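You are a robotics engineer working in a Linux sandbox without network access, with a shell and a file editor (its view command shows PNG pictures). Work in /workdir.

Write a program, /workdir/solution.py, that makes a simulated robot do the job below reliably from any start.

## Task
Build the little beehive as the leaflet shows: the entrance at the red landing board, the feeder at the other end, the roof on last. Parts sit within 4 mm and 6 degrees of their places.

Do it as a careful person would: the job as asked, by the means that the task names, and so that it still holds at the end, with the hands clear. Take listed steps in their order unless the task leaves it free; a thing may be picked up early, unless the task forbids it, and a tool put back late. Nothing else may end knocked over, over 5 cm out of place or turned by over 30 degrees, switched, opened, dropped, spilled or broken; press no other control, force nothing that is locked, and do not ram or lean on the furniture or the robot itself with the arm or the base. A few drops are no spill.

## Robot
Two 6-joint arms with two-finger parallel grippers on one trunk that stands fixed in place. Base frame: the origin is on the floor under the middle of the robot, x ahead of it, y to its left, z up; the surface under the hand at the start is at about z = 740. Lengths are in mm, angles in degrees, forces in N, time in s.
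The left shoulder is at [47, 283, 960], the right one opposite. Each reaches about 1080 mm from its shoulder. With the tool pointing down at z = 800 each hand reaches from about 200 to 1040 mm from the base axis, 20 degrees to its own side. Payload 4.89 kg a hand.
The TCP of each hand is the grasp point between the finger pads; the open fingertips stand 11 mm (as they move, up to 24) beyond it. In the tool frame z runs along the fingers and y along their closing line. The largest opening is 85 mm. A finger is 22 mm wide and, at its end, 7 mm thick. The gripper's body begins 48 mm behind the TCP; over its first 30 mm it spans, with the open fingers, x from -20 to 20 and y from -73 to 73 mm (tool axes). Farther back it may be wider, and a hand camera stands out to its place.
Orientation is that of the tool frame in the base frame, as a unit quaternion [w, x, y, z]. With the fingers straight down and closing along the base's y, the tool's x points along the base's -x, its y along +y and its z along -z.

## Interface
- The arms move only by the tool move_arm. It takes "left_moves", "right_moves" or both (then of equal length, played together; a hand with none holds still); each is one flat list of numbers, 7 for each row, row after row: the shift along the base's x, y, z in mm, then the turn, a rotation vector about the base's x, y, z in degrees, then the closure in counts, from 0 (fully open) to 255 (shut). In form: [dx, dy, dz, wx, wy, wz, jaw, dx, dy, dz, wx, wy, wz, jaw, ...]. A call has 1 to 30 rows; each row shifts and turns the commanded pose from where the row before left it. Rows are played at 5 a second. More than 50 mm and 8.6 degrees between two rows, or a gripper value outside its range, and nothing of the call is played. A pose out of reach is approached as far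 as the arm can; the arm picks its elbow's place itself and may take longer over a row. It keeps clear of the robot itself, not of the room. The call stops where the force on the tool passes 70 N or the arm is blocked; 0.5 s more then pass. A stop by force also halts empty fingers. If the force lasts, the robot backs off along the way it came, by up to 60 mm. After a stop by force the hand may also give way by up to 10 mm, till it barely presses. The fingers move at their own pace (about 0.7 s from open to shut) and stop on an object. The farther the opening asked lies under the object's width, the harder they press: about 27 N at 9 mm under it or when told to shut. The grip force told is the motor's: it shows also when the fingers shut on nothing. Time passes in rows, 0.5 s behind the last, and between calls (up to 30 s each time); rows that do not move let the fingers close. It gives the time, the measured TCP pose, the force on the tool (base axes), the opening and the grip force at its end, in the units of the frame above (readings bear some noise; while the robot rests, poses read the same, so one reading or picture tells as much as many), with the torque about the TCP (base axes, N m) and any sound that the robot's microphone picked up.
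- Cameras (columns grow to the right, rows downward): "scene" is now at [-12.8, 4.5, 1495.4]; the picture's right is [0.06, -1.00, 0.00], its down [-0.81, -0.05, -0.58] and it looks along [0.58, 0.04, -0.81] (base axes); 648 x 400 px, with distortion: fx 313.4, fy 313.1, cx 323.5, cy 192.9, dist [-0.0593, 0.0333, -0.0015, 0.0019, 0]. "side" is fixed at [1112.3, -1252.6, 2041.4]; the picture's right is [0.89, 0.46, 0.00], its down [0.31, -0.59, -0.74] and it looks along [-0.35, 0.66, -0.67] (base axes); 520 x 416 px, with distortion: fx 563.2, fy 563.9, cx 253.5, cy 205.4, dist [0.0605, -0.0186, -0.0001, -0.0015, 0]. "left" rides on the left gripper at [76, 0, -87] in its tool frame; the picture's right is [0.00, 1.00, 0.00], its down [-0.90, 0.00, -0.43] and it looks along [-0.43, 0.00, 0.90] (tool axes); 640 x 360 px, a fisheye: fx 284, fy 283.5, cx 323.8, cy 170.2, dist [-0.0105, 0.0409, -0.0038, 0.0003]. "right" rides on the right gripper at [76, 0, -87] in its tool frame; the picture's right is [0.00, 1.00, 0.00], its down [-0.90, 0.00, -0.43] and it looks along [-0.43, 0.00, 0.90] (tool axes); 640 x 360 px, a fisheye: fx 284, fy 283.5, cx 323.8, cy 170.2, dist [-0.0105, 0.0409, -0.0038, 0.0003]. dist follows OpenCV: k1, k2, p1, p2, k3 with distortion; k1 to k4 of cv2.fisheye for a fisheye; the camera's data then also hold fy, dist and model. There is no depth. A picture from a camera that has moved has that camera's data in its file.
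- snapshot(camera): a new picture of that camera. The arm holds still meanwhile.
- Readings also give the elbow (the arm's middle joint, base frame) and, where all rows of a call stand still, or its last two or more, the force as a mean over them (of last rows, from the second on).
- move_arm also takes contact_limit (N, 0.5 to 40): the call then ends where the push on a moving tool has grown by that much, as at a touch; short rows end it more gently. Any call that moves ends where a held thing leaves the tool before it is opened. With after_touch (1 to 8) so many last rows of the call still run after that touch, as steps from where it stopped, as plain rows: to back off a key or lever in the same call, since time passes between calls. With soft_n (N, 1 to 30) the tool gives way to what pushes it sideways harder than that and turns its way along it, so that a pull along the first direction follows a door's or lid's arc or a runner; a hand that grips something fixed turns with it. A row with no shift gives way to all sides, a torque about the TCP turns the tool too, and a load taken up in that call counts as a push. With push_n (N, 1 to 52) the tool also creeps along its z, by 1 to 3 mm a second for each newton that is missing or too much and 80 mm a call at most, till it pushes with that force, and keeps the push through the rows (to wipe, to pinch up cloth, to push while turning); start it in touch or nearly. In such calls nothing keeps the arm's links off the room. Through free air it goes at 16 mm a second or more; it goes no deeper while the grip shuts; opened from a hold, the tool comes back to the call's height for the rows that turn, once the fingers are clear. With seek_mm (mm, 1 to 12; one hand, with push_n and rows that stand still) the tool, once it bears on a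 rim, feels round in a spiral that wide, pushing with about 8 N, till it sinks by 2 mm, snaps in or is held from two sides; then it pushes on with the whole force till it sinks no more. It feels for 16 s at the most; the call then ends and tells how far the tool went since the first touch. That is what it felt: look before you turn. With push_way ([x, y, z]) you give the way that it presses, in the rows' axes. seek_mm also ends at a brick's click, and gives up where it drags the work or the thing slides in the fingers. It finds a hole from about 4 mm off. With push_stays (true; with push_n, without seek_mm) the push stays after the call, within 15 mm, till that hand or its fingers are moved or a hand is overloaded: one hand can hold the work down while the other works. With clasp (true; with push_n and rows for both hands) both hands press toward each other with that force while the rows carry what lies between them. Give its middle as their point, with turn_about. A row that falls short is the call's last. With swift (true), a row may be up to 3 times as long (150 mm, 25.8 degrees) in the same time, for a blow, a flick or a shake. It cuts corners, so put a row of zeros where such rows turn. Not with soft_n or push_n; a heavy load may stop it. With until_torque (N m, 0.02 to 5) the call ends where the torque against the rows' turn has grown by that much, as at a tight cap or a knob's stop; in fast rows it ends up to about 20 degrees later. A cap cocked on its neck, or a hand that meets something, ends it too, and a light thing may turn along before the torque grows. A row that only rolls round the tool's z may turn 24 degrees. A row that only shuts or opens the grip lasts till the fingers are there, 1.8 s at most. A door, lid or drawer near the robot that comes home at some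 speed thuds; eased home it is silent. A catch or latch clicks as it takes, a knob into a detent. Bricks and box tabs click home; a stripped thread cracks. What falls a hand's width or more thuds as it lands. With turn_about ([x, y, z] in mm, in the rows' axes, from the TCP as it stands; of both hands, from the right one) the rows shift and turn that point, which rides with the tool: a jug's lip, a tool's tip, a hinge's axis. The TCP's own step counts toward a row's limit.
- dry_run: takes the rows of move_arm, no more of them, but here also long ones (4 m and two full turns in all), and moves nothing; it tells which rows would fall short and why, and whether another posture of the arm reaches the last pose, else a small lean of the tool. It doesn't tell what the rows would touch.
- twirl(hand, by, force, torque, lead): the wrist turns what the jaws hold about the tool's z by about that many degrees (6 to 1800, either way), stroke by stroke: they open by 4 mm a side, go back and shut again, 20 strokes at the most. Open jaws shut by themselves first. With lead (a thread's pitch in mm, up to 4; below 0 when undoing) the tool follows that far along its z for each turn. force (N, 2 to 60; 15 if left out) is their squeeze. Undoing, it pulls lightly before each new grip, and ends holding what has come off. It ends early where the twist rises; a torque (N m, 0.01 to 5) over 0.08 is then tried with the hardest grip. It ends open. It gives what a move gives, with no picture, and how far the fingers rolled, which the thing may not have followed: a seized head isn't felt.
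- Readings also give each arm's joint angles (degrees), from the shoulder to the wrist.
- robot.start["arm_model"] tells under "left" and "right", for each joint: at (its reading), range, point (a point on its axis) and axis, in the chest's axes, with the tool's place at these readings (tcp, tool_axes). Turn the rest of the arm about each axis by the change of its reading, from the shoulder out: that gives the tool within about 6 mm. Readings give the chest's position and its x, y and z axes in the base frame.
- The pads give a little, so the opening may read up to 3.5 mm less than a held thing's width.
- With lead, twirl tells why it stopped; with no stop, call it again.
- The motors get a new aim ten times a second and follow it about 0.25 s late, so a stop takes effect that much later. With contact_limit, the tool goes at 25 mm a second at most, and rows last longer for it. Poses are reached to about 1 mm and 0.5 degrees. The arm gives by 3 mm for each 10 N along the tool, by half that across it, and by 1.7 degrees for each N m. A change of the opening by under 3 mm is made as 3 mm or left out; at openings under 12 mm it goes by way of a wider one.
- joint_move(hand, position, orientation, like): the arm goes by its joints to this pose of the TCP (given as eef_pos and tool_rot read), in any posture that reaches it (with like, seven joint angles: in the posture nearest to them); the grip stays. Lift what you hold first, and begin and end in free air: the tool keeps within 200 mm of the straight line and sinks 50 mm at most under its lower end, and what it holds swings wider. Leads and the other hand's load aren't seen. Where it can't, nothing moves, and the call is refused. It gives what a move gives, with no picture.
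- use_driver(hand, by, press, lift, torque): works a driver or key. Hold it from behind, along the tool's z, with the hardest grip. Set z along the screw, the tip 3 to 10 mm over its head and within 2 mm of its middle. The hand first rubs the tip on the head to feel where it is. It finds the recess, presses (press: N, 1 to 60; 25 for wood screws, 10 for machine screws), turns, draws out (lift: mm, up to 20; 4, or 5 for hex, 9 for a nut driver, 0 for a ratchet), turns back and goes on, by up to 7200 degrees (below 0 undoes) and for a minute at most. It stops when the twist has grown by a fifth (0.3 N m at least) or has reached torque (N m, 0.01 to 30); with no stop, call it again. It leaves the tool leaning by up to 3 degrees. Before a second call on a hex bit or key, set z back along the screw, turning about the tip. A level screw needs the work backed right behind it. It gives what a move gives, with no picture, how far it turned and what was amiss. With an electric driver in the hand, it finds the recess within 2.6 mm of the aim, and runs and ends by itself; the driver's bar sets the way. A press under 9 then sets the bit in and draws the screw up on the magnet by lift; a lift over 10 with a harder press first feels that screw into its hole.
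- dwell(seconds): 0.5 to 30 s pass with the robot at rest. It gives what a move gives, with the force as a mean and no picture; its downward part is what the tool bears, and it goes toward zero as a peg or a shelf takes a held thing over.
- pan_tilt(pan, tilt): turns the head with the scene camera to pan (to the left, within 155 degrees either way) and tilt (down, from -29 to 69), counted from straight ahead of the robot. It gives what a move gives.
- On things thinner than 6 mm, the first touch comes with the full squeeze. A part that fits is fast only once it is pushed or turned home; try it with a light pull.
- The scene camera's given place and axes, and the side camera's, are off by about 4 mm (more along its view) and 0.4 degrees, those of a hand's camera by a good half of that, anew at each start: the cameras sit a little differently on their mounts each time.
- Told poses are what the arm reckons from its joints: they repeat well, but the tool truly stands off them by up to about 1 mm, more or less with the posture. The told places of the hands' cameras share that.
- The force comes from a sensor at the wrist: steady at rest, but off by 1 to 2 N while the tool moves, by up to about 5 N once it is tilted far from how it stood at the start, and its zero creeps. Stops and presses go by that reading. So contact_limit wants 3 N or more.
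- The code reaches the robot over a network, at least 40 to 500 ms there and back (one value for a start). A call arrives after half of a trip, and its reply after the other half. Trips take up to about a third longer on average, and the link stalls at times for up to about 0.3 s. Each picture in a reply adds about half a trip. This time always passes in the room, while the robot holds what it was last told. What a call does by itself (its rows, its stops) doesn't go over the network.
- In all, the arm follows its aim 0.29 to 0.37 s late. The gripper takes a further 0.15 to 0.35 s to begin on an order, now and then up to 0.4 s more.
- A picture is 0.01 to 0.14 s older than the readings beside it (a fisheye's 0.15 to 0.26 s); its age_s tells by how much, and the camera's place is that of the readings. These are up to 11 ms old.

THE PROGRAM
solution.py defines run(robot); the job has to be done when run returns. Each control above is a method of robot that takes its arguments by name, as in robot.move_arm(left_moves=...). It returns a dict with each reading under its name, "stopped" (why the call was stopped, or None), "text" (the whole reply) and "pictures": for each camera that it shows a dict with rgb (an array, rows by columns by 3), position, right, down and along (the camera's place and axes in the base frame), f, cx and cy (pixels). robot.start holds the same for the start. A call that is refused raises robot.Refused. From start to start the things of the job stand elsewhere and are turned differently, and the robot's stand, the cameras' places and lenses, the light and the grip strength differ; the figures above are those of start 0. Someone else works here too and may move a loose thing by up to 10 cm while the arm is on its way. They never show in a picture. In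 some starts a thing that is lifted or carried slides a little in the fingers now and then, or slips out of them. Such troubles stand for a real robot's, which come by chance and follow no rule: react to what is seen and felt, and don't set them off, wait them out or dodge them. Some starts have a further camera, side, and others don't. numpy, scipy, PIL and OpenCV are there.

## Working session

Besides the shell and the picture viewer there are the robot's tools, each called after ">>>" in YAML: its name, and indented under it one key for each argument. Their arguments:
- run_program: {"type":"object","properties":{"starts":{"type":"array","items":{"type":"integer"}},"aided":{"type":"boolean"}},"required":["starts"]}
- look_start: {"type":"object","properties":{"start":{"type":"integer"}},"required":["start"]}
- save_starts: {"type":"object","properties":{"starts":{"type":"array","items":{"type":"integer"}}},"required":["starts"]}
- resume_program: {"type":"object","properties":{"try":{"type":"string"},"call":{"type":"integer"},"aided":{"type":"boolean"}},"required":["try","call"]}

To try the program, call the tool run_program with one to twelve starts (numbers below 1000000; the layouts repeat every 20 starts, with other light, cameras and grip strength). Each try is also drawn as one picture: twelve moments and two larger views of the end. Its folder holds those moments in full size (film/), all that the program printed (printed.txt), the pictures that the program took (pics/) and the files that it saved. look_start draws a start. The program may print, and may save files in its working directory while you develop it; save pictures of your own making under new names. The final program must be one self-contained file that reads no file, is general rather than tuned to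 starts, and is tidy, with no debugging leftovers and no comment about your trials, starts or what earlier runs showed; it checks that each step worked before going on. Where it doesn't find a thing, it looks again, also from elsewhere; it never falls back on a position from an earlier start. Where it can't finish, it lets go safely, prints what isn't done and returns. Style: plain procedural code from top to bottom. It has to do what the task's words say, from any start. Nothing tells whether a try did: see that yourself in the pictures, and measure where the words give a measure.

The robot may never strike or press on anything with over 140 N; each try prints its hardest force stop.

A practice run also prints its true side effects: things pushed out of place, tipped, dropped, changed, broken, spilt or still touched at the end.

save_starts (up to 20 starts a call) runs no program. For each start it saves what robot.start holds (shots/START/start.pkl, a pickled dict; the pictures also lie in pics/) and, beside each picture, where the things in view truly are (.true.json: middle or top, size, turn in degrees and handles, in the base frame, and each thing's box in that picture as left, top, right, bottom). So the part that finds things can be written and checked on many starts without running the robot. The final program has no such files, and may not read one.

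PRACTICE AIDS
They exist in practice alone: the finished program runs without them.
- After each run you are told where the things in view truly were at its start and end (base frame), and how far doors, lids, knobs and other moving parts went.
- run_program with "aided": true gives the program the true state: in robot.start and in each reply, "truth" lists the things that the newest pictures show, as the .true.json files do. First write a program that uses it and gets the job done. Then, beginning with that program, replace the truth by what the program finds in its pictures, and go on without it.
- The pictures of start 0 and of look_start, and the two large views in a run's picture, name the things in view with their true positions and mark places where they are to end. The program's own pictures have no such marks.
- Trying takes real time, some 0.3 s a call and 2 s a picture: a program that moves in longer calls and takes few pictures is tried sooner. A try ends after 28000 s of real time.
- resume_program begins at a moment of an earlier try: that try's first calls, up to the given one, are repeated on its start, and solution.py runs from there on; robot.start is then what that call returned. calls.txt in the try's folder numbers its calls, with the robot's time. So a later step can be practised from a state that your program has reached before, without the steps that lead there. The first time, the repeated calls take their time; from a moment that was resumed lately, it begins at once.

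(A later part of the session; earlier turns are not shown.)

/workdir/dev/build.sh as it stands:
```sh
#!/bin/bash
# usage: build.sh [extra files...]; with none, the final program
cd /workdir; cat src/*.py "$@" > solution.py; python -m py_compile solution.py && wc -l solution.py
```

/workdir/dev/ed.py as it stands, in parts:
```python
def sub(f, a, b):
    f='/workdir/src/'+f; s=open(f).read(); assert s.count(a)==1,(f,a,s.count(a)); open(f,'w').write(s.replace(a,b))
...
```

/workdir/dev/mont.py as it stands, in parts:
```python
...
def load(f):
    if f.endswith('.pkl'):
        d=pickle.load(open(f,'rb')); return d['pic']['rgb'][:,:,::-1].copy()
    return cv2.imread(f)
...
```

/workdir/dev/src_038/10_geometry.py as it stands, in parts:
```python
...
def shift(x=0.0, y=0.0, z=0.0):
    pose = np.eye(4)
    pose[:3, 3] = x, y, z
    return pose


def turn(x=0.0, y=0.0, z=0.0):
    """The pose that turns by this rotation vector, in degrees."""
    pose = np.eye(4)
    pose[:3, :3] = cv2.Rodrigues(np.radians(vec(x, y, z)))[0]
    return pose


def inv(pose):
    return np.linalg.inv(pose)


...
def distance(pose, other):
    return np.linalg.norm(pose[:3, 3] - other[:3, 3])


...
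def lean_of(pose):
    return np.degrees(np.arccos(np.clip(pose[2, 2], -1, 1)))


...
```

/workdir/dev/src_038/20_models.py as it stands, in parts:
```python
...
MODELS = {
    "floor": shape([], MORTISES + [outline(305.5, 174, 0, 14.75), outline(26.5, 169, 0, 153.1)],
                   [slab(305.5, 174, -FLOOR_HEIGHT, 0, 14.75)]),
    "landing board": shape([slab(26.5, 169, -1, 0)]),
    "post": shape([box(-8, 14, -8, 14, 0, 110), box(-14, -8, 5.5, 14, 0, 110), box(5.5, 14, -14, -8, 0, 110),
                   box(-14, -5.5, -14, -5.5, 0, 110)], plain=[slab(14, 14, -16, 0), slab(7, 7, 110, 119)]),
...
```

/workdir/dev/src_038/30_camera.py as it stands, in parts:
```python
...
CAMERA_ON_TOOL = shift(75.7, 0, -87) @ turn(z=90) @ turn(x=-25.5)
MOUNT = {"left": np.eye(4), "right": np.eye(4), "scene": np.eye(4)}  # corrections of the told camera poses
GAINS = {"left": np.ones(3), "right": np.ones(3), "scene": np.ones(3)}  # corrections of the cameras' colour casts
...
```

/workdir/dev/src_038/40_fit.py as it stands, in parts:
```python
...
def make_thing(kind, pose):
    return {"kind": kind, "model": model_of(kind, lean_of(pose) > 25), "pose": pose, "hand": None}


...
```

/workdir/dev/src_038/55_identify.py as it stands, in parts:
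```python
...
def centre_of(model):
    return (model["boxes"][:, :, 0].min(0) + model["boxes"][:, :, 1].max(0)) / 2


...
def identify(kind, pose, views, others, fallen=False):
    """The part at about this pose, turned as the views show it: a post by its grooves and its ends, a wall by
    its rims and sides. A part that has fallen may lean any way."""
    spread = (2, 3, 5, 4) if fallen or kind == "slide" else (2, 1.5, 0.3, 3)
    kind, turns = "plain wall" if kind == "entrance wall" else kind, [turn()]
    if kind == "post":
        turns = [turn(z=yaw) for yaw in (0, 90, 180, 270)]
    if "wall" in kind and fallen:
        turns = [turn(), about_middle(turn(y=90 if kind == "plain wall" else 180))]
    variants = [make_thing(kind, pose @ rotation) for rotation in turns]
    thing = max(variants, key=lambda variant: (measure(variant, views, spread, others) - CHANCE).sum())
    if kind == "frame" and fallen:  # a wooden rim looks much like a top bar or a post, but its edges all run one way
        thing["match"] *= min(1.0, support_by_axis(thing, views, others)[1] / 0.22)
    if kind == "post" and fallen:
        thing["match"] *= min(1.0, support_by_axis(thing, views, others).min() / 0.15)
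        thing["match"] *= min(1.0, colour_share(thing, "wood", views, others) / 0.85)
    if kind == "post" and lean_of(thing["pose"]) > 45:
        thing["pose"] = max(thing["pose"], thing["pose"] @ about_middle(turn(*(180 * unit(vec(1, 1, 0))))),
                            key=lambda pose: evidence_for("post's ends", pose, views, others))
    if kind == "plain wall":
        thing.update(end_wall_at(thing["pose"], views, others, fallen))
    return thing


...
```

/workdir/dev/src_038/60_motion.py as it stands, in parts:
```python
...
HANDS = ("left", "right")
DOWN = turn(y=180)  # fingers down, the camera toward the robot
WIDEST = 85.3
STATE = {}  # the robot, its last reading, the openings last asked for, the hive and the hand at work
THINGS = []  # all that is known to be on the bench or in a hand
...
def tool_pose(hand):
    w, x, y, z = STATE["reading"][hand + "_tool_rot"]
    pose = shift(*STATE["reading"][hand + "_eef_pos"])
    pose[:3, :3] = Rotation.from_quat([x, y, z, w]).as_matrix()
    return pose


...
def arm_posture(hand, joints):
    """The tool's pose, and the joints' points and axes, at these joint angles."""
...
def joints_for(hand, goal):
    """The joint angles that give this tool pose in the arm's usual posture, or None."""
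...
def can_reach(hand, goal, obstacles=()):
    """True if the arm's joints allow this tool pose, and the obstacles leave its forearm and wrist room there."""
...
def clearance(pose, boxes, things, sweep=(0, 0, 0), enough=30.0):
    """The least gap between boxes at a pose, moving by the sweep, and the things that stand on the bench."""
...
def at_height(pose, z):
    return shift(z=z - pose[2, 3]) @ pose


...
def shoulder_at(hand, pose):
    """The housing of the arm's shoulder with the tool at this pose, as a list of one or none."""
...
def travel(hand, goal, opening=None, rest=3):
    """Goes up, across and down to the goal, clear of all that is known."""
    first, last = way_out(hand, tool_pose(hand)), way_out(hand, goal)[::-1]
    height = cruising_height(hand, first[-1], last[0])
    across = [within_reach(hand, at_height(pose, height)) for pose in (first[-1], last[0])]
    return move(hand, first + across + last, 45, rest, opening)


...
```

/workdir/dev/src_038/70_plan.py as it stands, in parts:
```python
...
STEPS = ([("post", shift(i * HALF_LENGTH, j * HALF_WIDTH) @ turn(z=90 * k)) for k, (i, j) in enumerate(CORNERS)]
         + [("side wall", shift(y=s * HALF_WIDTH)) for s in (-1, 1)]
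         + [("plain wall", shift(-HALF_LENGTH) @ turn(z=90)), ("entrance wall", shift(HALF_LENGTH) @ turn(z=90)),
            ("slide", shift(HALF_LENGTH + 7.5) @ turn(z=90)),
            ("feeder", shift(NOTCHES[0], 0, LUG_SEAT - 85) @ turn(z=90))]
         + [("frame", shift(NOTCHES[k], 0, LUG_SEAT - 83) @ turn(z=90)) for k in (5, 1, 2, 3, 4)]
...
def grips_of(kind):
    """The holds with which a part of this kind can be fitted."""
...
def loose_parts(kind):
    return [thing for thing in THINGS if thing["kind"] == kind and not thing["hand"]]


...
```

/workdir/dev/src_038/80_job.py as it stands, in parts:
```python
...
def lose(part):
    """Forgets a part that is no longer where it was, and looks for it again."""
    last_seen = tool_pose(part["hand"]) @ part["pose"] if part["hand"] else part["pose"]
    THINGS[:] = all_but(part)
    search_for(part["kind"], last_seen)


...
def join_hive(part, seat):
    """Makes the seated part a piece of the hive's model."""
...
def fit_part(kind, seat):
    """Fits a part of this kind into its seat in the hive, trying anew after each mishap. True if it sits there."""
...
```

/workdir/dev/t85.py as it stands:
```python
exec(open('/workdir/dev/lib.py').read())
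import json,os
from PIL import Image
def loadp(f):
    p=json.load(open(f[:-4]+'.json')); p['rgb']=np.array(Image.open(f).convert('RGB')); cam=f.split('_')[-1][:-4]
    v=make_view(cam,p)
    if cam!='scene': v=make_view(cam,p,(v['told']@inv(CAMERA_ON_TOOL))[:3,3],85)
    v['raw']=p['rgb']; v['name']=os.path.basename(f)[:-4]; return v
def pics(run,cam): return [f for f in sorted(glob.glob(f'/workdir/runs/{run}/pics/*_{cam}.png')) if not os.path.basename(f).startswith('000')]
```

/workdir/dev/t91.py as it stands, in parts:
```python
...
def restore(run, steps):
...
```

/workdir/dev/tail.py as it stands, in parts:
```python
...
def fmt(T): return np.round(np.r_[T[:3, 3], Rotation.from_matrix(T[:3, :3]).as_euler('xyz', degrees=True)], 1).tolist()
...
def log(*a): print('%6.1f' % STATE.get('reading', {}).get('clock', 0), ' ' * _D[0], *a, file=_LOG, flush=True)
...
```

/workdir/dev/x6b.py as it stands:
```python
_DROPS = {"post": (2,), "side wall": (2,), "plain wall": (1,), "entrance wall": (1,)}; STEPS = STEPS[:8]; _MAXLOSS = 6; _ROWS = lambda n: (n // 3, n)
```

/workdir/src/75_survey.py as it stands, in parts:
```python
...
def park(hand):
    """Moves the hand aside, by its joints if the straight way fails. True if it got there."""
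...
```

View /workdir/dev/s1.png

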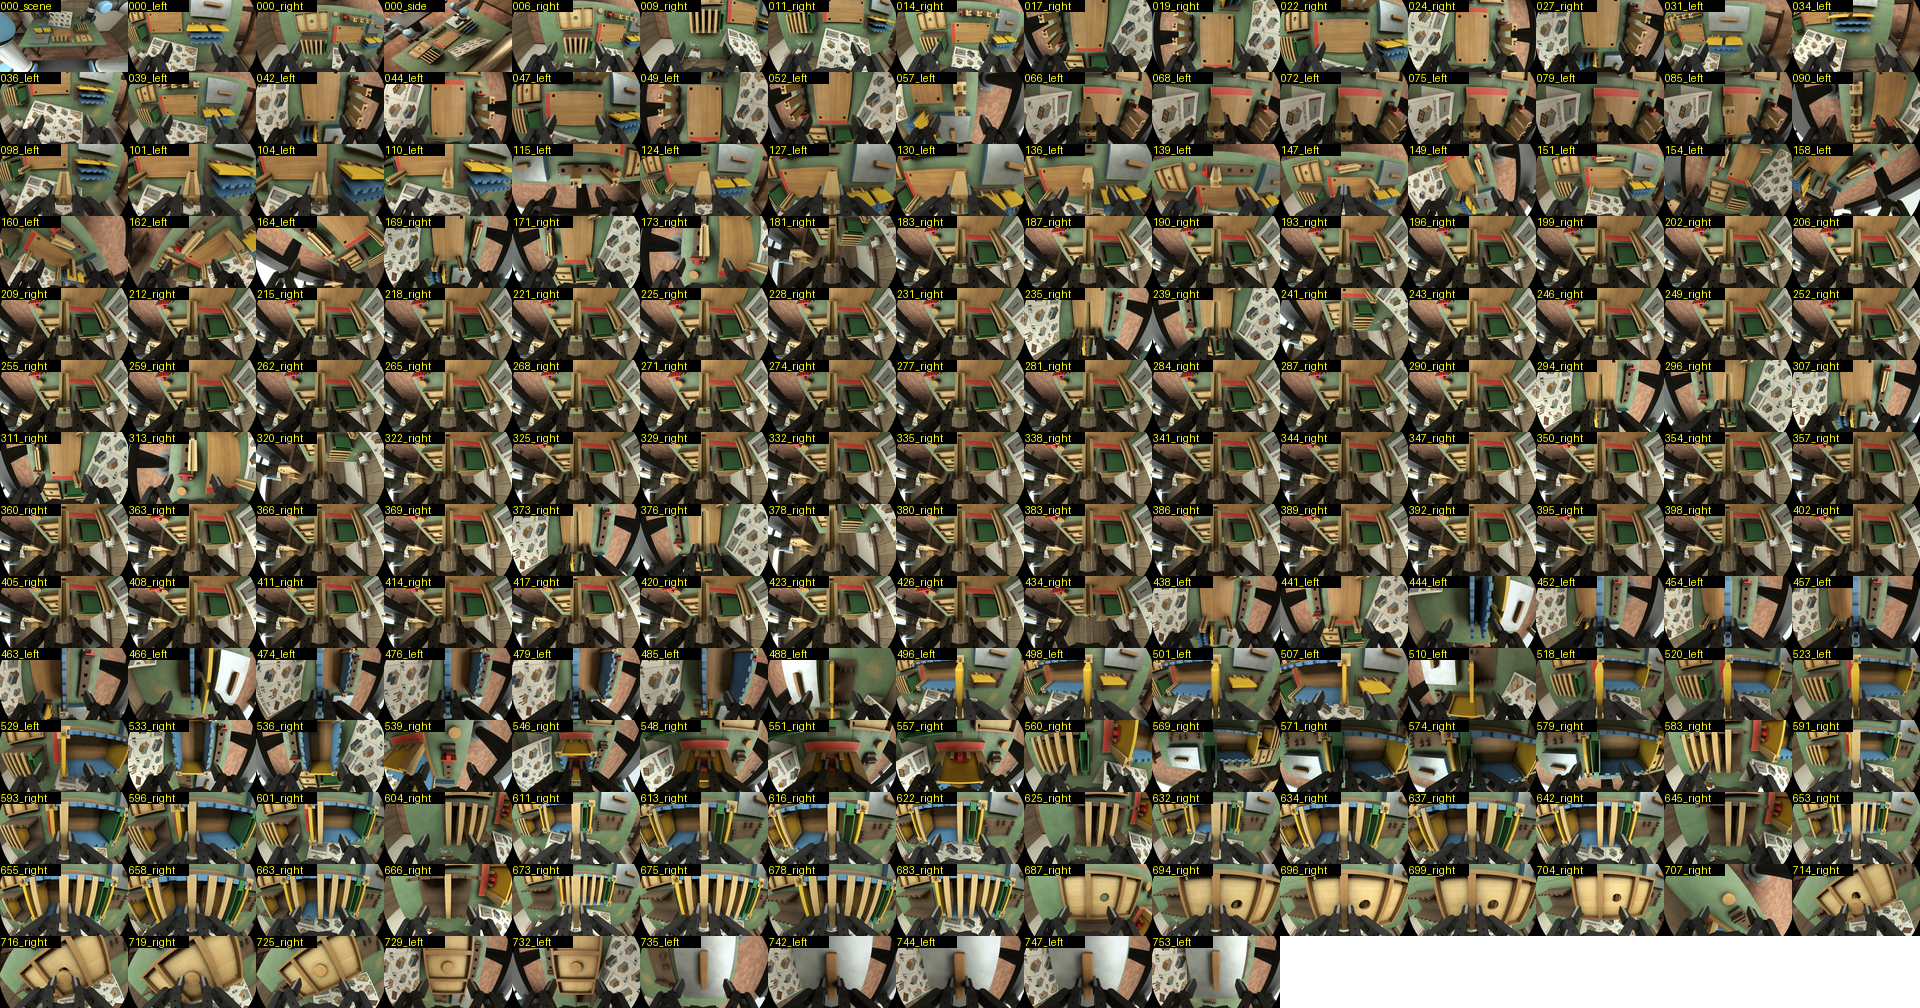

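View /workdir/dev/s2.png

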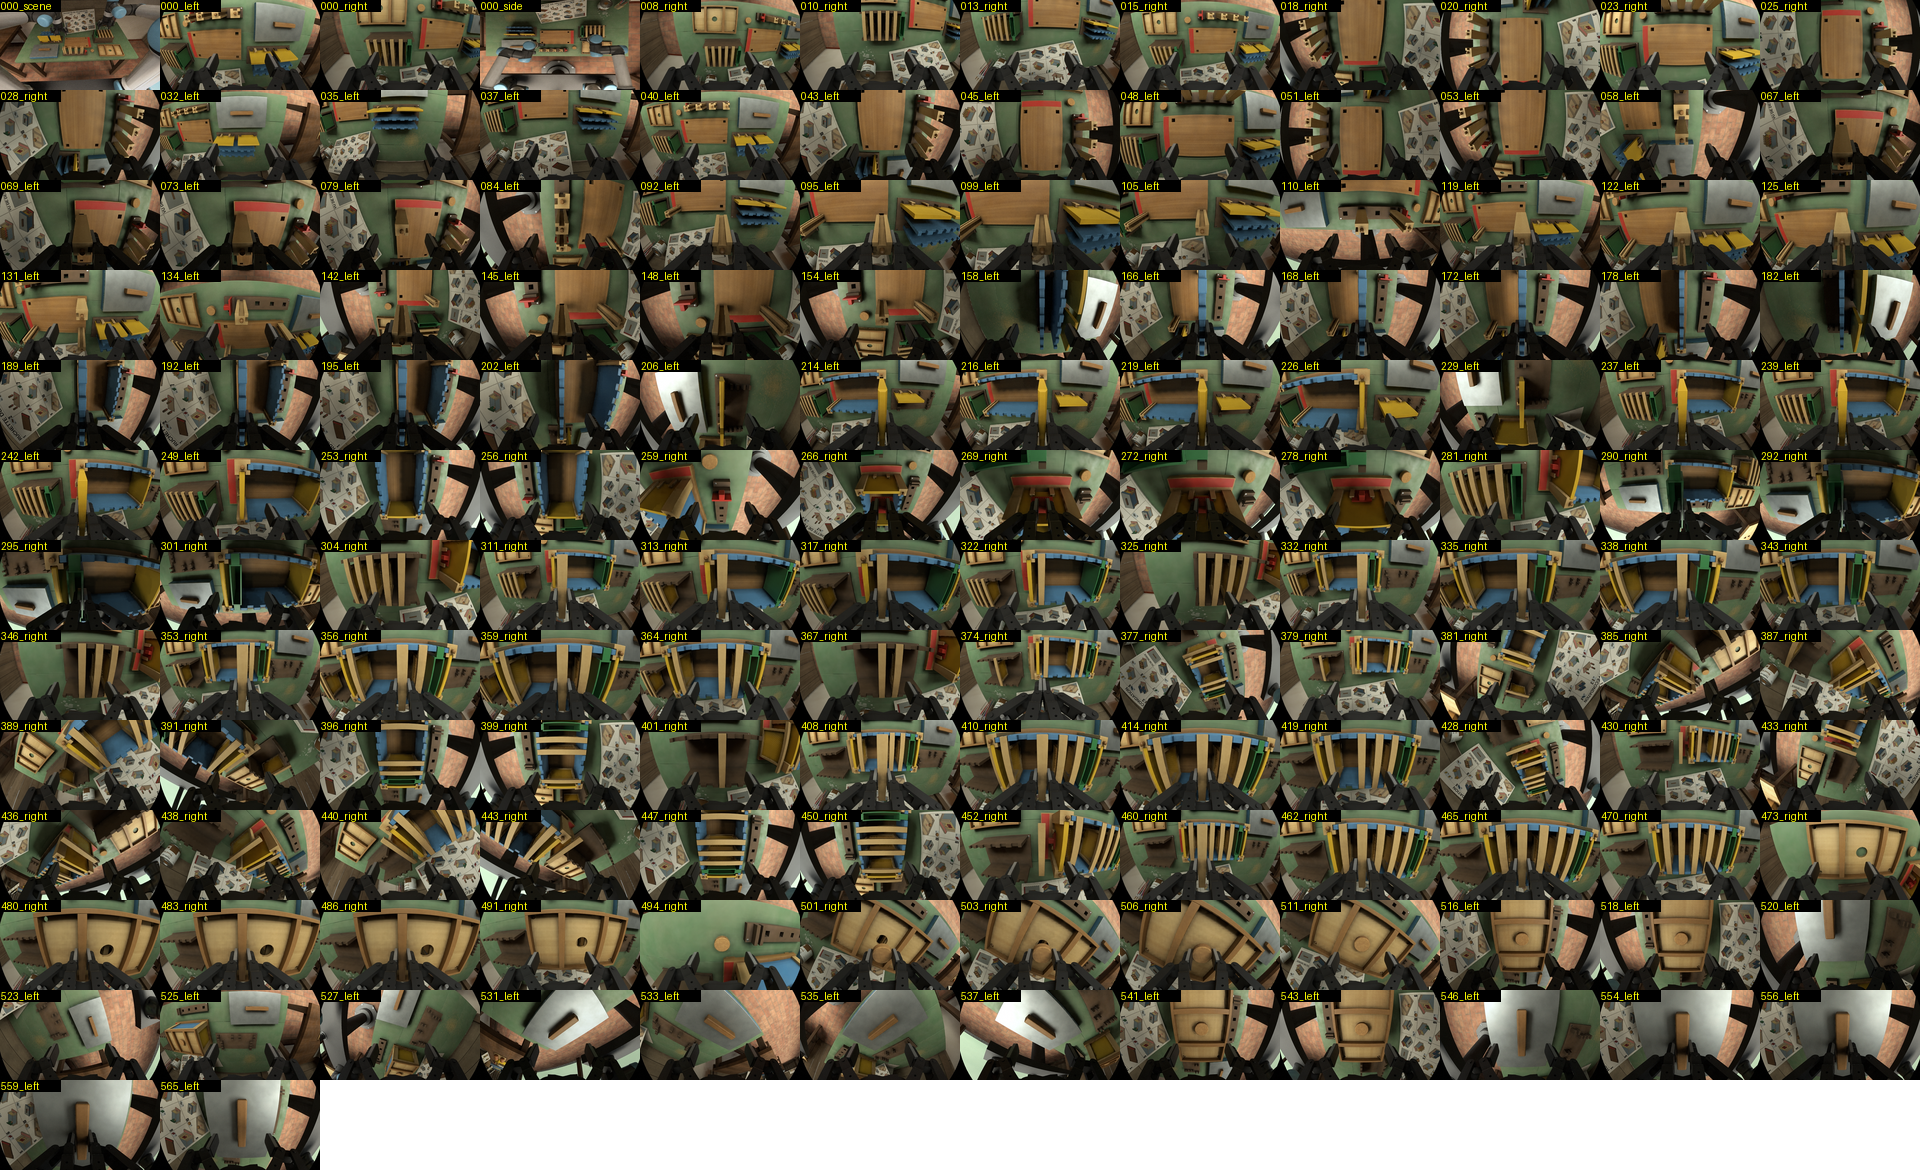

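```bash
cd /workdir && python3 - <<'EOF'
exec(open('dev/ed.py').read())
sub('55_identify.py', '''    """The part at about this pose, turned as the views show it: a post by its grooves and its ends, a wall by
    its rims and sides. A part that has fallen may lean any way."""''',
'''    """The part at about this pose, turned as the views show it: a post by its grooves and its ends, a wall by
    its rims and sides, the crown board by its battens. A part that has fallen may lean any way."""''')
sub('55_identify.py', '''    variants = [make_thing(kind, pose @ rotation) for rotation in turns]''',
'''    if kind == "crown board" and fallen:
        turns = [turn(), shift(z=2 * centre_of(MODELS[kind])[2]) @ turn(x=180)]
    variants = [make_thing(kind, pose @ rotation) for rotation in turns]''')
EOF
cat > dev/x6.py <<'EOF'


# ---- resume hook from a cached survey
def build_hive():
    run_, first, lost = _RESUME
    rb = STATE['robot']; log('TEXT', rb.start.get('stopped'), rb.start.get('text'))
    if 'arm_model' not in rb.start: rb.start['arm_model'] = _pk.load(open('/workdir/shots/%d/start.pkl' % (int(run_.split('start')[1]) % 20), 'rb'))['arm_model']
    th, m, g = _pk.load(open('/workdir/dev/cache_%s.pkl' % run_, 'rb')); THINGS[:] = th; MOUNT.update(m); GAINS.update(g)
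    STATE['hive'] = THINGS[0]; STATE['working'] = 'right'; THINGS[0]['measured by'] = None
    for kind, seat in STEPS[:first]: join_hive(loose_parts(kind)[0], seat)
    if lost: lose(loose_parts(STEPS[first][0])[0])
    done = first
    while done < len(STEPS) and fit_part(*STEPS[done]): done += 1
    park(STATE['working'])
    return STEPS[done:]

_begin = begin
def begin(robot):
    robot.start.setdefault("chest position", [0, 0, 960]); _begin(robot)
_call2 = call
def call(name, **a):
    st = _call2(name, **a)
    for h in HANDS:
        if h + '_moves' in a and 'contact_limit' not in a and (st or distance(tool_pose(h), _A[0]) > 4):
            log('TEXT', STATE['reading']['text'][:500].replace('\n', ' / '), STATE['reading'][h + '_joint angles'])
    if name == 'joint_move': log('JOINT', st, STATE['reading']['text'][:300].replace('\n', ' / '))
    return st
EOF
echo "_RESUME = ('040_start297', 15, True)" > dev/x6b.py; dev/build.sh dev/tail.py dev/x6.py dev/x6b.py
```

```text
1958 solution.py
```

>>> resume_program:
  try: "040_start297"
  call: 377
  aided: true

```text
start 297: the program ran to its end; ended at 1171 s after 88 calls; force stops 0; side effects: none; picture: runs/041_start297/film.png
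truly, at the start (base frame, mm): grooved post middle [320.0, 30.0, 810.0], turned -90.0 degrees; grooved post middle [320.0, -28.0, 810.0], turned -90.0 degrees; grooved post middle [320.0, -86.0, 810.0], turned -90.0 degrees; grooved post middle [320.0, -144.0, 810.0], turned -90.0 degrees; notched side wall middle [602.0, 218.0, 803.0], turned -90.0 degrees; notched side wall middle [560.0, 218.0, 803.0], turned -90.0 degrees; plain end wall middle [518.0, 288.0, 803.0], turned -90.0 degrees; entrance wall middle [513.0, 148.0, 803.0], turned -90.0 degrees; entrance slide middle [320.0, -186.0, 781.0], turned 0.0 degrees; syrup feeder middle [552.0, -325.0, 799.0], turned -90.0 degrees; comb frame middle [552.0, -361.0, 800.0], turned -90.0 degrees; comb frame middle [552.0, -397.0, 800.0], turned -90.0 degrees; comb frame middle [552.0, -433.0, 800.0], turned -90.0 degrees; comb frame middle [552.0, -469.0, 800.0], turned -90.0 degrees; comb frame middle [552.0, -505.0, 800.0], turned -90.0 degrees; crown board middle [356.0, -471.0, 752.0], turned -94.0 degrees
truly, at the end (base frame, mm): grooved post middle [418.0, -208.0, 815.0], turned 179.0 degrees; grooved post middle [418.0, 28.0, 815.0], turned 91.0 degrees; grooved post middle [552.0, 28.0, 815.0], turned -2.0 degrees; grooved post middle [552.0, -208.0, 815.0], turned -90.0 degrees; notched side wall middle [418.0, -90.0, 819.0], turned -90.0 degrees; notched side wall middle [552.0, -91.0, 819.0], turned -90.0 degrees; plain end wall middle [485.0, 28.0, 819.0], turned 0.0 degrees; entrance wall middle [485.0, -213.0, 819.0], turned 0.0 degrees; entrance slide middle [485.0, -224.0, 787.0], turned 0.0 degrees; syrup feeder middle [485.0, -1.0, 827.0], turned 90.0 degrees; comb frame middle [484.0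, -37.0, 828.0], turned -90.0 degrees; comb frame middle [485.0, -144.0, 828.0], turned -90.0 degrees; comb frame middle [484.0, -109.0, 828.0], turned -90.0 degrees; comb frame middle [486.0, -73.0, 828.0], turned -90.0 degrees; crown board middle [484.0, -91.0, 886.0], turned -90.0 degrees; cork bung middle [484.0, -90.0, 885.0], turned -18.0 degrees
The hive is built.
```

```bash
cd /workdir; r=$(ls -td runs/*/ | head -1); echo $r; grep -v "^ *[0-9.]* *\(fit\|best\) " $r/log.txt | cut -c1-620 | head -120
```

```text
runs/041_start297/
 900.7  TEXT stopped in row 9 (right hand): the held thing left the tool; the commanded pose is now the measured one clock: 900.7
left_eef_pos: [429.8, 600.9, 1078.8]
left_tool_rot: [-0.001, 0.003, 1.0, 0.001]
left_wrist_force: [0.2, -0.1, -0.4]
left_ft_torque: [0.04, 0.02, 0.01]
left_grip_width: 85.3
left_grip_force: 0.0
left_joint angles: [-45.0, -13.5, 0.0, 111.2, 97.7, 90.2, -45.3]
left_elbow: [-4.9, 344.8, 1372.8]
right_eef_pos: [389.3, -330.7, 947.3]
right_tool_rot: [-0.003, 0.03, 1.0, -0.003]
right_wrist_force: [0.1, -0.7, 0.4]
right_ft_torque: [0.11, 0.0, 0.03]
right_grip_width: 0.0
right_grip_force: 26.7
right_joint angles: [-7.7, -18.7, 0.0, 134.8, 115.8, 90.3, -4.2]
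right_elbow: [-73.9, -394.9, 1362.9]
right joints allow a turn about the tool's z of: [180.0, -170.0]
chest position: [-0.0, -0.1, 959.9]
chest axes: [[1.0, 0.0, 0.0], [0.0, 1.0, 0.0], [0.0, 0.0, 1.0]]
head pan, tilt: [-10.4, 56.8]
heard: thud
stopped in row 9 (right hand): the held thing left the tool; the commanded pose is now the measured one
 900.7  > lose (crown board[355.8, -471.3, 738.5, -0.1, 0.0, 85.5]m0.65)
 900.7   > search_for (crown board, [355.8, -471.3, 738.5, -0.1, 0.0, 85.5])
 905.5    . 1 r 20  [373.9, -471.5, 1059.6] err [-0.6, -0.2, -0.0] [0.3, 0.0, 0.0] F [0.2, 0.0, 0.0] [-0.02, 0.05, 0.03] w 85.3 0.0 
 905.5    LOOK 1 right 
 909.8    . 3 r 16  [375.0, -471.6, 1059.9] err [0.5, -0.3, 0.3] [-0.1, 0.1, 0.1] F [0.1, -0.2, 0.1] [0.0, 0.03, 0.01] w 85.3 0.0 
 909.8    LOOK 2 right 
 914.0    . 5 r 16  [375.1, -471.6, 1060.1] err [0.6, -0.3, 0.5] [-0.1, 0.2, 0.1] F [-0.1, -0.5, 0.2] [0.04, 0.0, 0.03] w 85.3 0.0 
 914.0    LOOK 3 right 
 914.0    > find 
 914.0    < find (crown board[356.4, -460.2, 739.0, 0.1, -0.0, 85.5]m0.63, crown board[338.6, -452.7, 832.3, 166.9, -8.3, 87.8]m0.28)
 914.0    > confirmed (crown board, crown board[356.4, -460.2, 739.0, 0.1, -0.0, 85.5]m0.63, (view, view, view))
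 950.9     . 7 r 30  [389.7, -494.6, 1059.0] err [-0.6, -0.6, -1.1] [-0.4, 0.1, -0.3] F [0.4, -0.8, 0.0] [0.06, 0.09, 0.02] w 85.3 0.0 
 953.5     . 8 r 9  [390.3, -493.7, 883.4] err [0.0, 0.3, 0.8] [0.0, 0.1, 0.2] F [0.7, -0.9, 0.7] [0.07, 0.1, 0.05] w 85.3 0.0 
 953.5     LOOK 4 right 
 958.2     . 10 r 19  [322.4, -493.7, 882.5] err [-0.2, 0.3, -0.1] [0.1, -0.0, -0.1] F [0.4, -0.5, -0.1] [0.09, 0.06, 0.05] w 85.3 0.0 
 958.2     LOOK 5 right 
 962.0     . 12 r 20  [321.8, -440.1, 882.2] err [-0.8, -13.8, -0.4] [1.1, 7.5, 18.7] F [0.1, -0.6, 0.0] [0.08, -0.01, 0.02] w 85.3 0.0 SHORT out of reach, approached as far as the arm can: row 14 (row 14: the arm would meet the robot's body; short by 3.0 mm and 4.0 degrees) right joints allow a turn about the tool's z of: [180.0, -160.0] c
 962.0     TEXT clock: 962.0 / left_eef_pos: [429.8, 600.9, 1078.9] / left_tool_rot: [-0.001, 0.003, 1.0, 0.001] / left_wrist_force: [0.6, 0.0, -0.1] / left_ft_torque: [0.01, 0.09, 0.01] / left_grip_width: 85.3 / left_grip_force: 0.1 / left_joint angles: [-45.0, -13.5, 0.0, 111.2, 97.7, 90.2, -45.3] / left_elbow: [-4.9, 344.8, 1372.8] / right_eef_pos: [321.8, -440.1, 882.2] / right_tool_rot: [0.106, 0.221, 0.968, -0.055] / right_wrist_force: [0.1, -0.6, 0.0] / right_ft_torque: [0.08, -0.01, 0.02] / right_grip_width: 85.3 / right_grip_forc [-33.3, -37.7, 0.0, 158.8, 134.7, 91.6, -7.8]
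 967.3     . 13 r 22  [390.9, -427.2, 882.6] err [0.6, -0.9, 0.0] [0.2, -0.1, 0.1] F [0.0, -0.5, 0.1] [0.01, 0.01, 0.0] w 85.3 0.0 
 967.3     LOOK 6 right 
 967.3     > find 
 967.3     < find (crown board[356.3, -460.0, 739.5, 0.0, 0.2, 85.4]m0.58)
 967.3    < confirmed True crown board[356.3, -460.0, 739.5, 0.0, 0.2, 85.4]m0.58
 967.3   < search_for True
 967.3  < lose None
 967.3  > fit_part (crown board, [0.0, 0.0, 110.0, 0.0, 0.0, 0.0])
 967.3   > choose 
 967.3   < choose (right, crown board[356.3, -460.0, 739.5, 0.0, 0.2, 85.4]m0.58, grip[-52.0, 0.0, 34.4, 180.0, 0.0, 90.0], [0.0, 0.0, 110.0, 0.0, 0.0, 180.0])
 967.3   > measure_hive (right)
1004.4    . 16 r 30  [462.5, -166.6, 972.7] err [-0.3, 1.5, 0.1] [-0.2, -0.2, -0.0] F [0.1, -0.6, -0.3] [0.06, 0.01, 0.03] w 85.3 0.0 
1007.3    . 17 r 11  [484.2, -90.3, 972.8] err [-0.3, -0.5, 0.2] [-0.2, 0.2, -0.1] F [0.1, -1.0, 0.0] [0.11, 0.01, 0.0] w 85.3 0.0 
1007.3    LOOK 7 right 
1014.3    . 19 r 30  [484.1, -90.3, 972.8] err [-0.4, -0.5, 0.2] [-0.4, 0.1, -0.2] F [0.0, -0.5, -0.2] [0.03, 0.03, 0.03] w 85.3 0.0 
1014.3    LOOK 8 right 
1014.3   < measure_hive None
1014.3   > take (right, crown board[356.3, -460.0, 739.5, 0.0, 0.2, 85.4]m0.58, grip[-52.0, 0.0, 34.4, 180.0, 0.0, 90.0])
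1021.6    . 21 r 23  [352.3, -511.6, 818.7] err [0.0, 0.0, -0.3] [0.0, -0.0, -0.1] F [0.5, -0.4, 0.2] [0.04, 0.08, 0.03] w 85.3 0.0 
1021.6    > grasp (right, crown board[356.3, -460.0, 739.5, 0.0, 0.2, 85.4]m0.58, grip[-52.0, 0.0, 34.4, 180.0, 0.0, 90.0])
1021.6     LOOK 9 right 
1024.9     . 23 r 4  [352.3, -511.6, 818.7] err [0.0, 0.0, 0.0] [0.0, -0.0, -0.0] F [0.5, -0.5, 0.2] [0.06, 0.09, 0.03] w 28.6 0.0 
1027.0     . 24 r 7  [353.0, -511.6, 791.6] err [0.2, -0.3, 0.2] [-0.1, -0.1, 0.3] F [0.4, 0.0, 0.2] [-0.01, 0.07, 0.03] w 28.6 0.0 
1029.6     . 25 r 9 cl6 [352.8, -511.5, 773.3] err [0.0, -0.2, -0.1] [0.0, 0.0, -0.2] F [0.1, -0.3, 0.2] [0.02, 0.02, 0.03] w 28.6 0.0 
1031.6     . 26 r 4  [352.7, -511.4, 773.4] err [-0.1, 0.1, 0.1] [-0.0, 0.0, -0.0] F [-0.5, -0.2, 0.2] [0.1, -0.09, 0.11] w 13.9 34.0 
1031.6    < grasp True crown board[0.0, 52.0, 34.3, 180.0, 0.0, 90.0]m0.64
1033.5    . 27 r 6  [353.1, -511.0, 798.1] err [0.4, 0.4, -0.3] [0.1, 0.3, -0.0] F [0.2, -0.6, -2.9] [-0.05, 0.05, 0.01] w 13.9 35.0 
1033.5   < take True crown board[0.0, 52.0, 34.3, 180.0, 0.0, 90.0]m0.64
1033.5   > deliver (crown board[0.0, 52.0, 34.3, 180.0, 0.0, 90.0]m0.64, floor[484.4, -91.1, 763.5, -0.0, -0.0, -90.2], [0.0, 0.0, 110.0, 0.0, 0.0, 180.0])
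1033.5    > lower (crown board[0.0, 52.0, 34.3, 180.0, 0.0, 90.0]m0.64, floor[484.4, -91.1, 763.5, -0.0, -0.0, -90.2], [0.0, 0.0, 110.0, 0.0, 0.0, 180.0])
1038.3     . 28 r 20  [484.0, -142.7, 946.7] err [-0.2, 0.4, -0.1] [0.0, -0.3, -0.1] F [0.2, -1.1, -2.6] [0.02, 0.03, 0.01] w 13.9 35.0 
1038.3     > sight (crown board[0.0, 52.0, 34.3, 180.0, 0.0, 90.0]m0.64, floor[484.4, -91.1, 763.5, -0.0, -0.0, -90.2])
1038.3      LOOK 10 right TRUE crown board off [0.6, -0.3, 1.6] yaw -179.7 tilt 0
1038.3     < sight True
1041.3     . 30 r 7 cl8 [484.0, -143.9, 928.8] err [0.1, -0.3, 0.2] [-0.1, 0.0, -0.1] F [0.5, -0.4, -2.2] [-0.09, 0.09, 0.03] w 13.9 35.0 
1041.3     > sight (crown board[-0.3, 52.5, 34.1, 179.9, 0.0, 89.9]m0.64, floor[484.4, -91.1, 763.5, -0.0, -0.0, -90.2])
1041.3      LOOK 11 right TRUE crown board off [-0.6, -0.5, 0.4] yaw -179.7 tilt 0
1041.3     < sight True
1044.2     . 32 r 7 cl8 [483.5, -143.2, 920.8] err [-0.4, 0.4, 0.2] [-0.1, -0.0, -0.1] F [0.4, -0.7, -2.2] [-0.03, 0.07, 0.03] w 13.9 35.0 
1047.6     . 33 r 13 cl8 [483.6, -143.9, 907.9] err [-0.3, -0.3, 0.3] [0.2, 0.3, -0.1] F [0.1, -0.5, -2.1] [-0.07, 0.01, 0.03] w 13.9 35.0 
1047.6     > sight (crown board[-0.3, 52.5, 34.1, 179.9, -0.0, 89.9]m0.64, floor[484.4, -91.1, 763.5, -0.0, -0.0, -90.2])
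1047.6      LOOK 12 right TRUE crown board off [-0.0, 0.3, 1.0] yaw -179.7 tilt 0
1047.6     < sight True
1047.6     height 0.47 lean 0.4
1050.1     . 35 r 5 cl10 [484.0, -143.0, 907.0] err [0.1, 0.6, 2.4] [0.3, 0.1, 0.3] F [-1.0, -1.2, 4.1] [0.09, -0.21, 0.03] w 13.9 35.0 
1050.1     height -0.32 lean 0.3
1050.1    < lower True
1050.1    > let_go (crown board[-0.3, 52.5, 34.1, 179.9, -0.1, 90.0]m0.64)
1052.3     . 36 r 4  [483.8, -143.0, 907.1] err [-0.2, 0.0, 0.1] [-0.1, 0.0, 0.0] F [0.1, -0.8, 0.1] [0.09, 0.04, 0.04] w 18.4 0.0 
1054.5     . 37 r 7  [484.0, -143.0, 948.9] err [-0.2, 0.3, -3.1] [-0.1, -0.1, -0.0] F [0.2, -0.6, -0.6] [0.06, 0.06, 0.01] w 18.4 0.0 
1057.0     . 38 r 4  [484.0, -143.0, 948.8] err [0.0, 0.0, -0.1] [0.0, 0.1, 0.0] F [0.4, -0.9, -0.6] [0.11, 0.07, 0.02] w 85.3 0.0 
1057.0    < let_go None
1057.0    LOOK 13 right 
1057.0    > sits (crown board[484.2, -90.3, 873.2, 0.1, -0.3, 90.0]m0.64, floor[484.4, -91.1, 763.5, -0.0, -0.0, -90.2], [0.0, 0.0, 110.0, 0.0, 0.0, 180.0])
1057.0    < sits True crown board[483.7, -90.4, 872.9, 0.1, -0.0, 89.9]m0.64
1057.0   < deliver True
1057.0  < fit_part True
1057.0  > fit_part (cork, [0.0, 0.0, 109.5, 0.0, 0.0, 0.0])
1057.0   > choose 
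1057.0   < choose (right, cork[339.3, -275.5, 738.7, 0.0, -0.1, -30.0]m0.59, grip[-0.0, -0.0, 34.4, -180.0, 0.0, -150.0], [0.0, 0.0, 109.5, 0.0, 0.0, 90.0])
1057.0   > measure_hive (right)
1057.0   < measure_hive None
1057.0   > take (right, cork[339.3, -275.5, 738.7, 0.0, -0.1, -30.0]m0.59, grip[-0.0, -0.0, 34.4, -180.0, 0.0, -150.0])
1062.6    . 41 r 15  [339.6, -275.3, 818.5] err [0.5, 0.1, 0.4] [0.0, -0.1, 0.0] F [0.3, -0.7, 0.1] [0.08, 0.06, 0.04] w 85.3 0.0 
1062.6    > grasp (right, cork[339.3, -275.5, 738.7, 0.0, -0.1, -30.0]m0.59, grip[-0.0, -0.0, 34.4, -180.0, 0.0, -150.0])
1062.6     LOOK 14 right 
1065.0     . 43 r 4  [339.6, -275.3, 818.6] err [0.0, 0.0, 0.1] [0.0, 0.0, 0.0] F [0.7, -0.8, 0.2] [0.08, 0.13, 0.04] w 50.3 0.0 
1067.2     . 44 r 7  [339.8, -275.0, 787.7] err [-0.1, -0.2, -0.3] [0.0, -0.1, 0.0] F [0.4, -0.7, -0.1] [0.07, 0.07, 0.02] w 50.3 0.0 
1069.5     . 45 r 8 cl6 [339.5, -274.9, 772.9] err [-0.4, -0.1, -0.1] [0.0, -0.1, 0.0] F [0.6, -0.2, 0.0] [0.01, 0.11, 0.02] w 50.3 0.0 
1071.5     . 46 r 4  [339.6, -274.9, 773.0] err [0.1, 0.0, 0.1] [0.0, 0.0, 0.0] F [0.5, -0.4, -0.1] [0.03, 0.1, 0.02] w 38.1 34.0 
1071.5    < grasp True cork[-0.4, 0.0, 34.3, 180.0, -0.0, -150.0]m0.63
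1073.4    . 47 r 6  [339.6, -275.0, 798.5] err [0.0, -0.1, 0.5] [0.0, 0.0, 0.0] F [0.3, -0.9, -0.7] [0.09, 0.06, 0.0] w 38.1 35.0 
1073.4   < take True cork[-0.4, 0.0, 34.3, 180.0, -0.0, -150.0]m0.63
1073.4   > deliver (cork[-0.4, 0.0, 34.3, 180.0, -0.0, -150.0]m0.63, floor[484.4, -91.1, 763.5, -0.0, -0.0, -90.2], [0.0, 0.0, 109.5, 0.0, 0.0, 90.0])
1073.4    > lower (cork[-0.4, 0.0, 34.3, 180.0, -0.0, -150.0]m0.63, floor[484.4, -91.1, 763.5, -0.0, -0.0, -90.2], [0.0, 0.0, 109.5, 0.0, 0.0, 90.0])
1077.7     . 48 r 17  [483.7, -91.1, 961.0] err [-0.3, 0.2, -0.8] [-0.1, -0.0, -0.2] F [0.2, -0.9, -0.4] [0.09, 0.04, 0.03] w 38.1 35.0 
1077.7     > sight (cork[-0.4, 0.0, 34.3, 180.0, -0.0, -150.0]m0.63, floor[484.4, -91.1, 763.5, -0.0, -0.0, -90.2])
1077.7      LOOK 15 right TRUE crown board off [-0.1, -0.1, -51.2] yaw -89.5 tilt 0
1077.7     < sight True
```

```bash
cd /workdir && cat > dev/x7.py <<'EOF'


def build_hive():
    import json
    rb = STATE['robot']
    if 'arm_model' not in rb.start: rb.start['arm_model'] = _pk.load(open('/workdir/shots/17/start.pkl', 'rb'))['arm_model']
    th, m, g = _pk.load(open('/workdir/dev/cache_040_start297.pkl', 'rb')); THINGS[:] = th; MOUNT.update(m); GAINS.update(g)
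    STATE['hive'] = THINGS[0]; STATE['working'] = 'right'
    for kind, seat in STEPS[:15]: join_hive(loose_parts(kind)[0], seat)
    def tool_of(n):
        p = json.load(open('/workdir/runs/040_start297/pics/%d_right.json' % n))
        T = shift(*p['position']); T[:3, :3] = Rotation.from_matrix(np.array([p['right'], p['down'], p['along']]).T).as_matrix()
        return T @ inv(CAMERA_ON_TOOL)
    for n in (427, 429, 431, 435):
        log(n, travel('right', tool_of(n), WIDEST), STATE['reading']['right_joint angles'], joints_for('right', tool_pose('right')))
    log('range', rb.start['arm_model']['right']['range'])
    mid = shift(356.8, -460.7, 751)
    for yaw in (45, -45, -135, 135, 45):
        pose = mid @ turn(z=yaw) @ turn(y=-20) @ DOWN @ shift(z=-140)
        log(yaw, can_reach('right', pose), joints_for('right', pose), travel('right', pose, WIDEST), STATE['reading']['right_joint angles'], joints_for('right', tool_pose('right')))
    return []
EOF
dev/build.sh dev/tail.py dev/x6.py dev/x6b.py dev/x7.py
cat > dev/t92.py <<'EOF'
exec(open('/workdir/dev/t91.py').read().split("if __name__")[0])
for run,s in (('040_start287',-1),('040_start297',1)):
    restore(run,15); b=loose_parts('crown board')[0]
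    for g in grips_of('crown board'):
        T=b['pose']@g['pose']
        if abs(lean_of(T)-180)<2 and T[0,0]<0 and np.sign(T[1,3]-b['pose'][1,3])==s:
            for dx in (0,20):
              for z in (800,850,900,947):
                U=at_height(shift(dx)@T,z); j=joints_for('right',U); pts=arm_posture('right',j)[1]; B=U@inv(g['pose'])
                print(run,dx,z,fmt(U)[:3],np.round(j),'outer',pts[1],'elbow',pts[-4],'gap %.0f'%clearance(B,b['model']['boxes'],shoulder_at('right',U),enough=300))
EOF
python3 dev/t92.py
```

```text
1979 solution.py
040_start287 0 800 [350.21, -477.78, 800.0] [-38.  -4.   0. 154. 150.  90. -42.] outer [ 145.53 -311.65  960.  ] elbow [  42.64 -397.37 1384.08] gap 110
040_start287 0 850 [350.21, -477.78, 850.0] [-38. -15.   0. 150. 135.  90. -42.] outer [ 145.54 -311.66  960.  ] elbow [ -23.92 -344.72 1369.84] gap 60
040_start287 0 900 [350.21, -477.78, 900.0] [-38. -23.   0. 145. 122.  90. -42.] outer [ 145.54 -311.66  960.  ] elbow [ -67.27 -310.44 1350.5 ] gap 28
040_start287 0 947 [350.21, -477.78, 947.0] [-38. -28.   0. 140. 112.  90. -42.] outer [ 145.54 -311.66  960.  ] elbow [ -92.06 -290.83 1335.36] gap 28
040_start287 20 800 [370.21, -477.78, 800.0] [-36.  -1.   0. 151. 151.  90. -39.] outer [ 140.72 -308.01  960.  ] elbow [  60.57 -411.79 1384.96] gap 110
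040_start287 20 850 [370.21, -477.78, 850.0] [-36. -11.   0. 148. 136.  90. -39.] outer [ 140.72 -308.01  960.  ] elbow [  -3.72 -365.36 1376.69] gap 60
040_start287 20 900 [370.21, -477.78, 900.0] [-36. -19.   0. 143. 124.  90. -39.] outer [ 140.8  -308.07  960.  ] elbow [ -48.48 -332.92 1361.67] gap 53
040_start287 20 947 [370.21, -477.78, 947.0] [-36. -24.   0. 138. 114.  90. -39.] outer [ 140.76 -308.04  960.  ] elbow [ -75.37 -313.56 1348.64] gap 53
040_start297 0 800 [359.8, -419.41, 800.0] [-26.  -3.   0. 154. 151.  90. -22.] outer [ 121.59 -296.38  960.2 ] elbow [  43.03 -403.59 1384.65] gap 111
040_start297 0 850 [359.8, -419.41, 850.0] [-26. -15.   0. 150. 136.  90. -22.] outer [ 121.59 -296.38  960.2 ] elbow [ -32.54 -365.98 1371.56] gap 103
040_start297 0 900 [359.8, -419.41, 900.0] [-26. -22.   0. 145. 123.  90. -22.] outer [ 121.63 -296.4   960.2 ] elbow [ -82.35 -341.14 1352.9 ] gap 103
040_start297 0 947 [359.8, -419.41, 947.0] [-26. -27.   0. 140. 112.  90. -22.] outer [ 121.59 -296.39  960.2 ] elbow [-111.19 -326.84 1337.96] gap 103
040_start297 20 800 [379.8, -419.41, 800.0] [-25.   0.   0. 151. 151.  90. -20.] outer [ 117.73 -294.54  960.2 ] elbow [  64.06 -414.01 1385.25] gap 127
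040_start297 20 850 [379.8, -419.41, 850.0] [-25. -11.   0. 147. 137.  90. -20.] outer [ 117.74 -294.54  960.2 ] elbow [  -7.89 -380.95 1378.02] gap 127
040_start297 20 900 [379.8, -419.41, 900.0] [-25. -18.   0. 143. 125.  90. -20.] outer [ 117.75 -294.55  960.2 ] elbow [ -57.92 -357.94 1363.86] gap 127
040_start297 20 947 [379.8, -419.41, 947.0] [-25. -23.   0. 138. 114.  90. -20.] outer [ 117.74 -294.54  960.2 ] elbow [ -88.66 -343.83 1351.08] gap 127
```

>>> resume_program:
  try: "040_start297"
  call: 377

```text
start 297: the program ran to its end; ended at 954 s after 11 calls; force stops 0; side effects: none; picture: runs/042_start297/film.png
truly, at the start (base frame, mm): grooved post middle [320.0, 30.0, 810.0], turned -90.0 degrees; grooved post middle [320.0, -28.0, 810.0], turned -90.0 degrees; grooved post middle [320.0, -86.0, 810.0], turned -90.0 degrees; grooved post middle [320.0, -144.0, 810.0], turned -90.0 degrees; notched side wall middle [602.0, 218.0, 803.0], turned -90.0 degrees; notched side wall middle [560.0, 218.0, 803.0], turned -90.0 degrees; plain end wall middle [518.0, 288.0, 803.0], turned -90.0 degrees; entrance wall middle [513.0, 148.0, 803.0], turned -90.0 degrees; entrance slide middle [320.0, -186.0, 781.0], turned 0.0 degrees; syrup feeder middle [552.0, -325.0, 799.0], turned -90.0 degrees; comb frame middle [552.0, -361.0, 800.0], turned -90.0 degrees; comb frame middle [552.0, -397.0, 800.0], turned -90.0 degrees; comb frame middle [552.0, -433.0, 800.0], turned -90.0 degrees; comb frame middle [552.0, -469.0, 800.0], turned -90.0 degrees; comb frame middle [552.0, -505.0, 800.0], turned -90.0 degrees; crown board middle [356.0, -471.0, 752.0], turned -94.0 degrees
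truly, at the end (base frame, mm): grooved post middle [418.0, -208.0, 815.0], turned 180.0 degrees; grooved post middle [418.0, 28.0, 815.0], turned 92.0 degrees; grooved post middle [552.0, 28.0, 815.0], turned -2.0 degrees; grooved post middle [552.0, -208.0, 816.0], turned -90.0 degrees; notched side wall middle [418.0, -90.0, 819.0], turned -90.0 degrees; notched side wall middle [552.0, -91.0, 819.0], turned -90.0 degrees; plain end wall middle [485.0, 28.0, 819.0], turned 0.0 degrees; entrance wall middle [485.0, -213.0, 819.0], turned 0.0 degrees; entrance slide middle [485.0, -225.0, 787.0], turned 0.0 degrees; syrup feeder middle [485.0, -1.0, 827.0], turned 90.0 degrees; comb frame middle [484.0, -37.0, 828.0], turned -90.0 degrees; comb frame middle [485.0, -144.0, 828.0], turned -90.0 degrees; comb frame middle [484.0, -108.0, 828.0], turned -90.0 degrees; comb frame middle [485.0, -72.0, 828.0], turned -90.0 degrees; crown board middle [485.0, -90.0, 886.0], turned -90.0 degrees; cork bung middle [340.0, -275.0, 751.0], turned -47.0 degrees
The hive is built.
```

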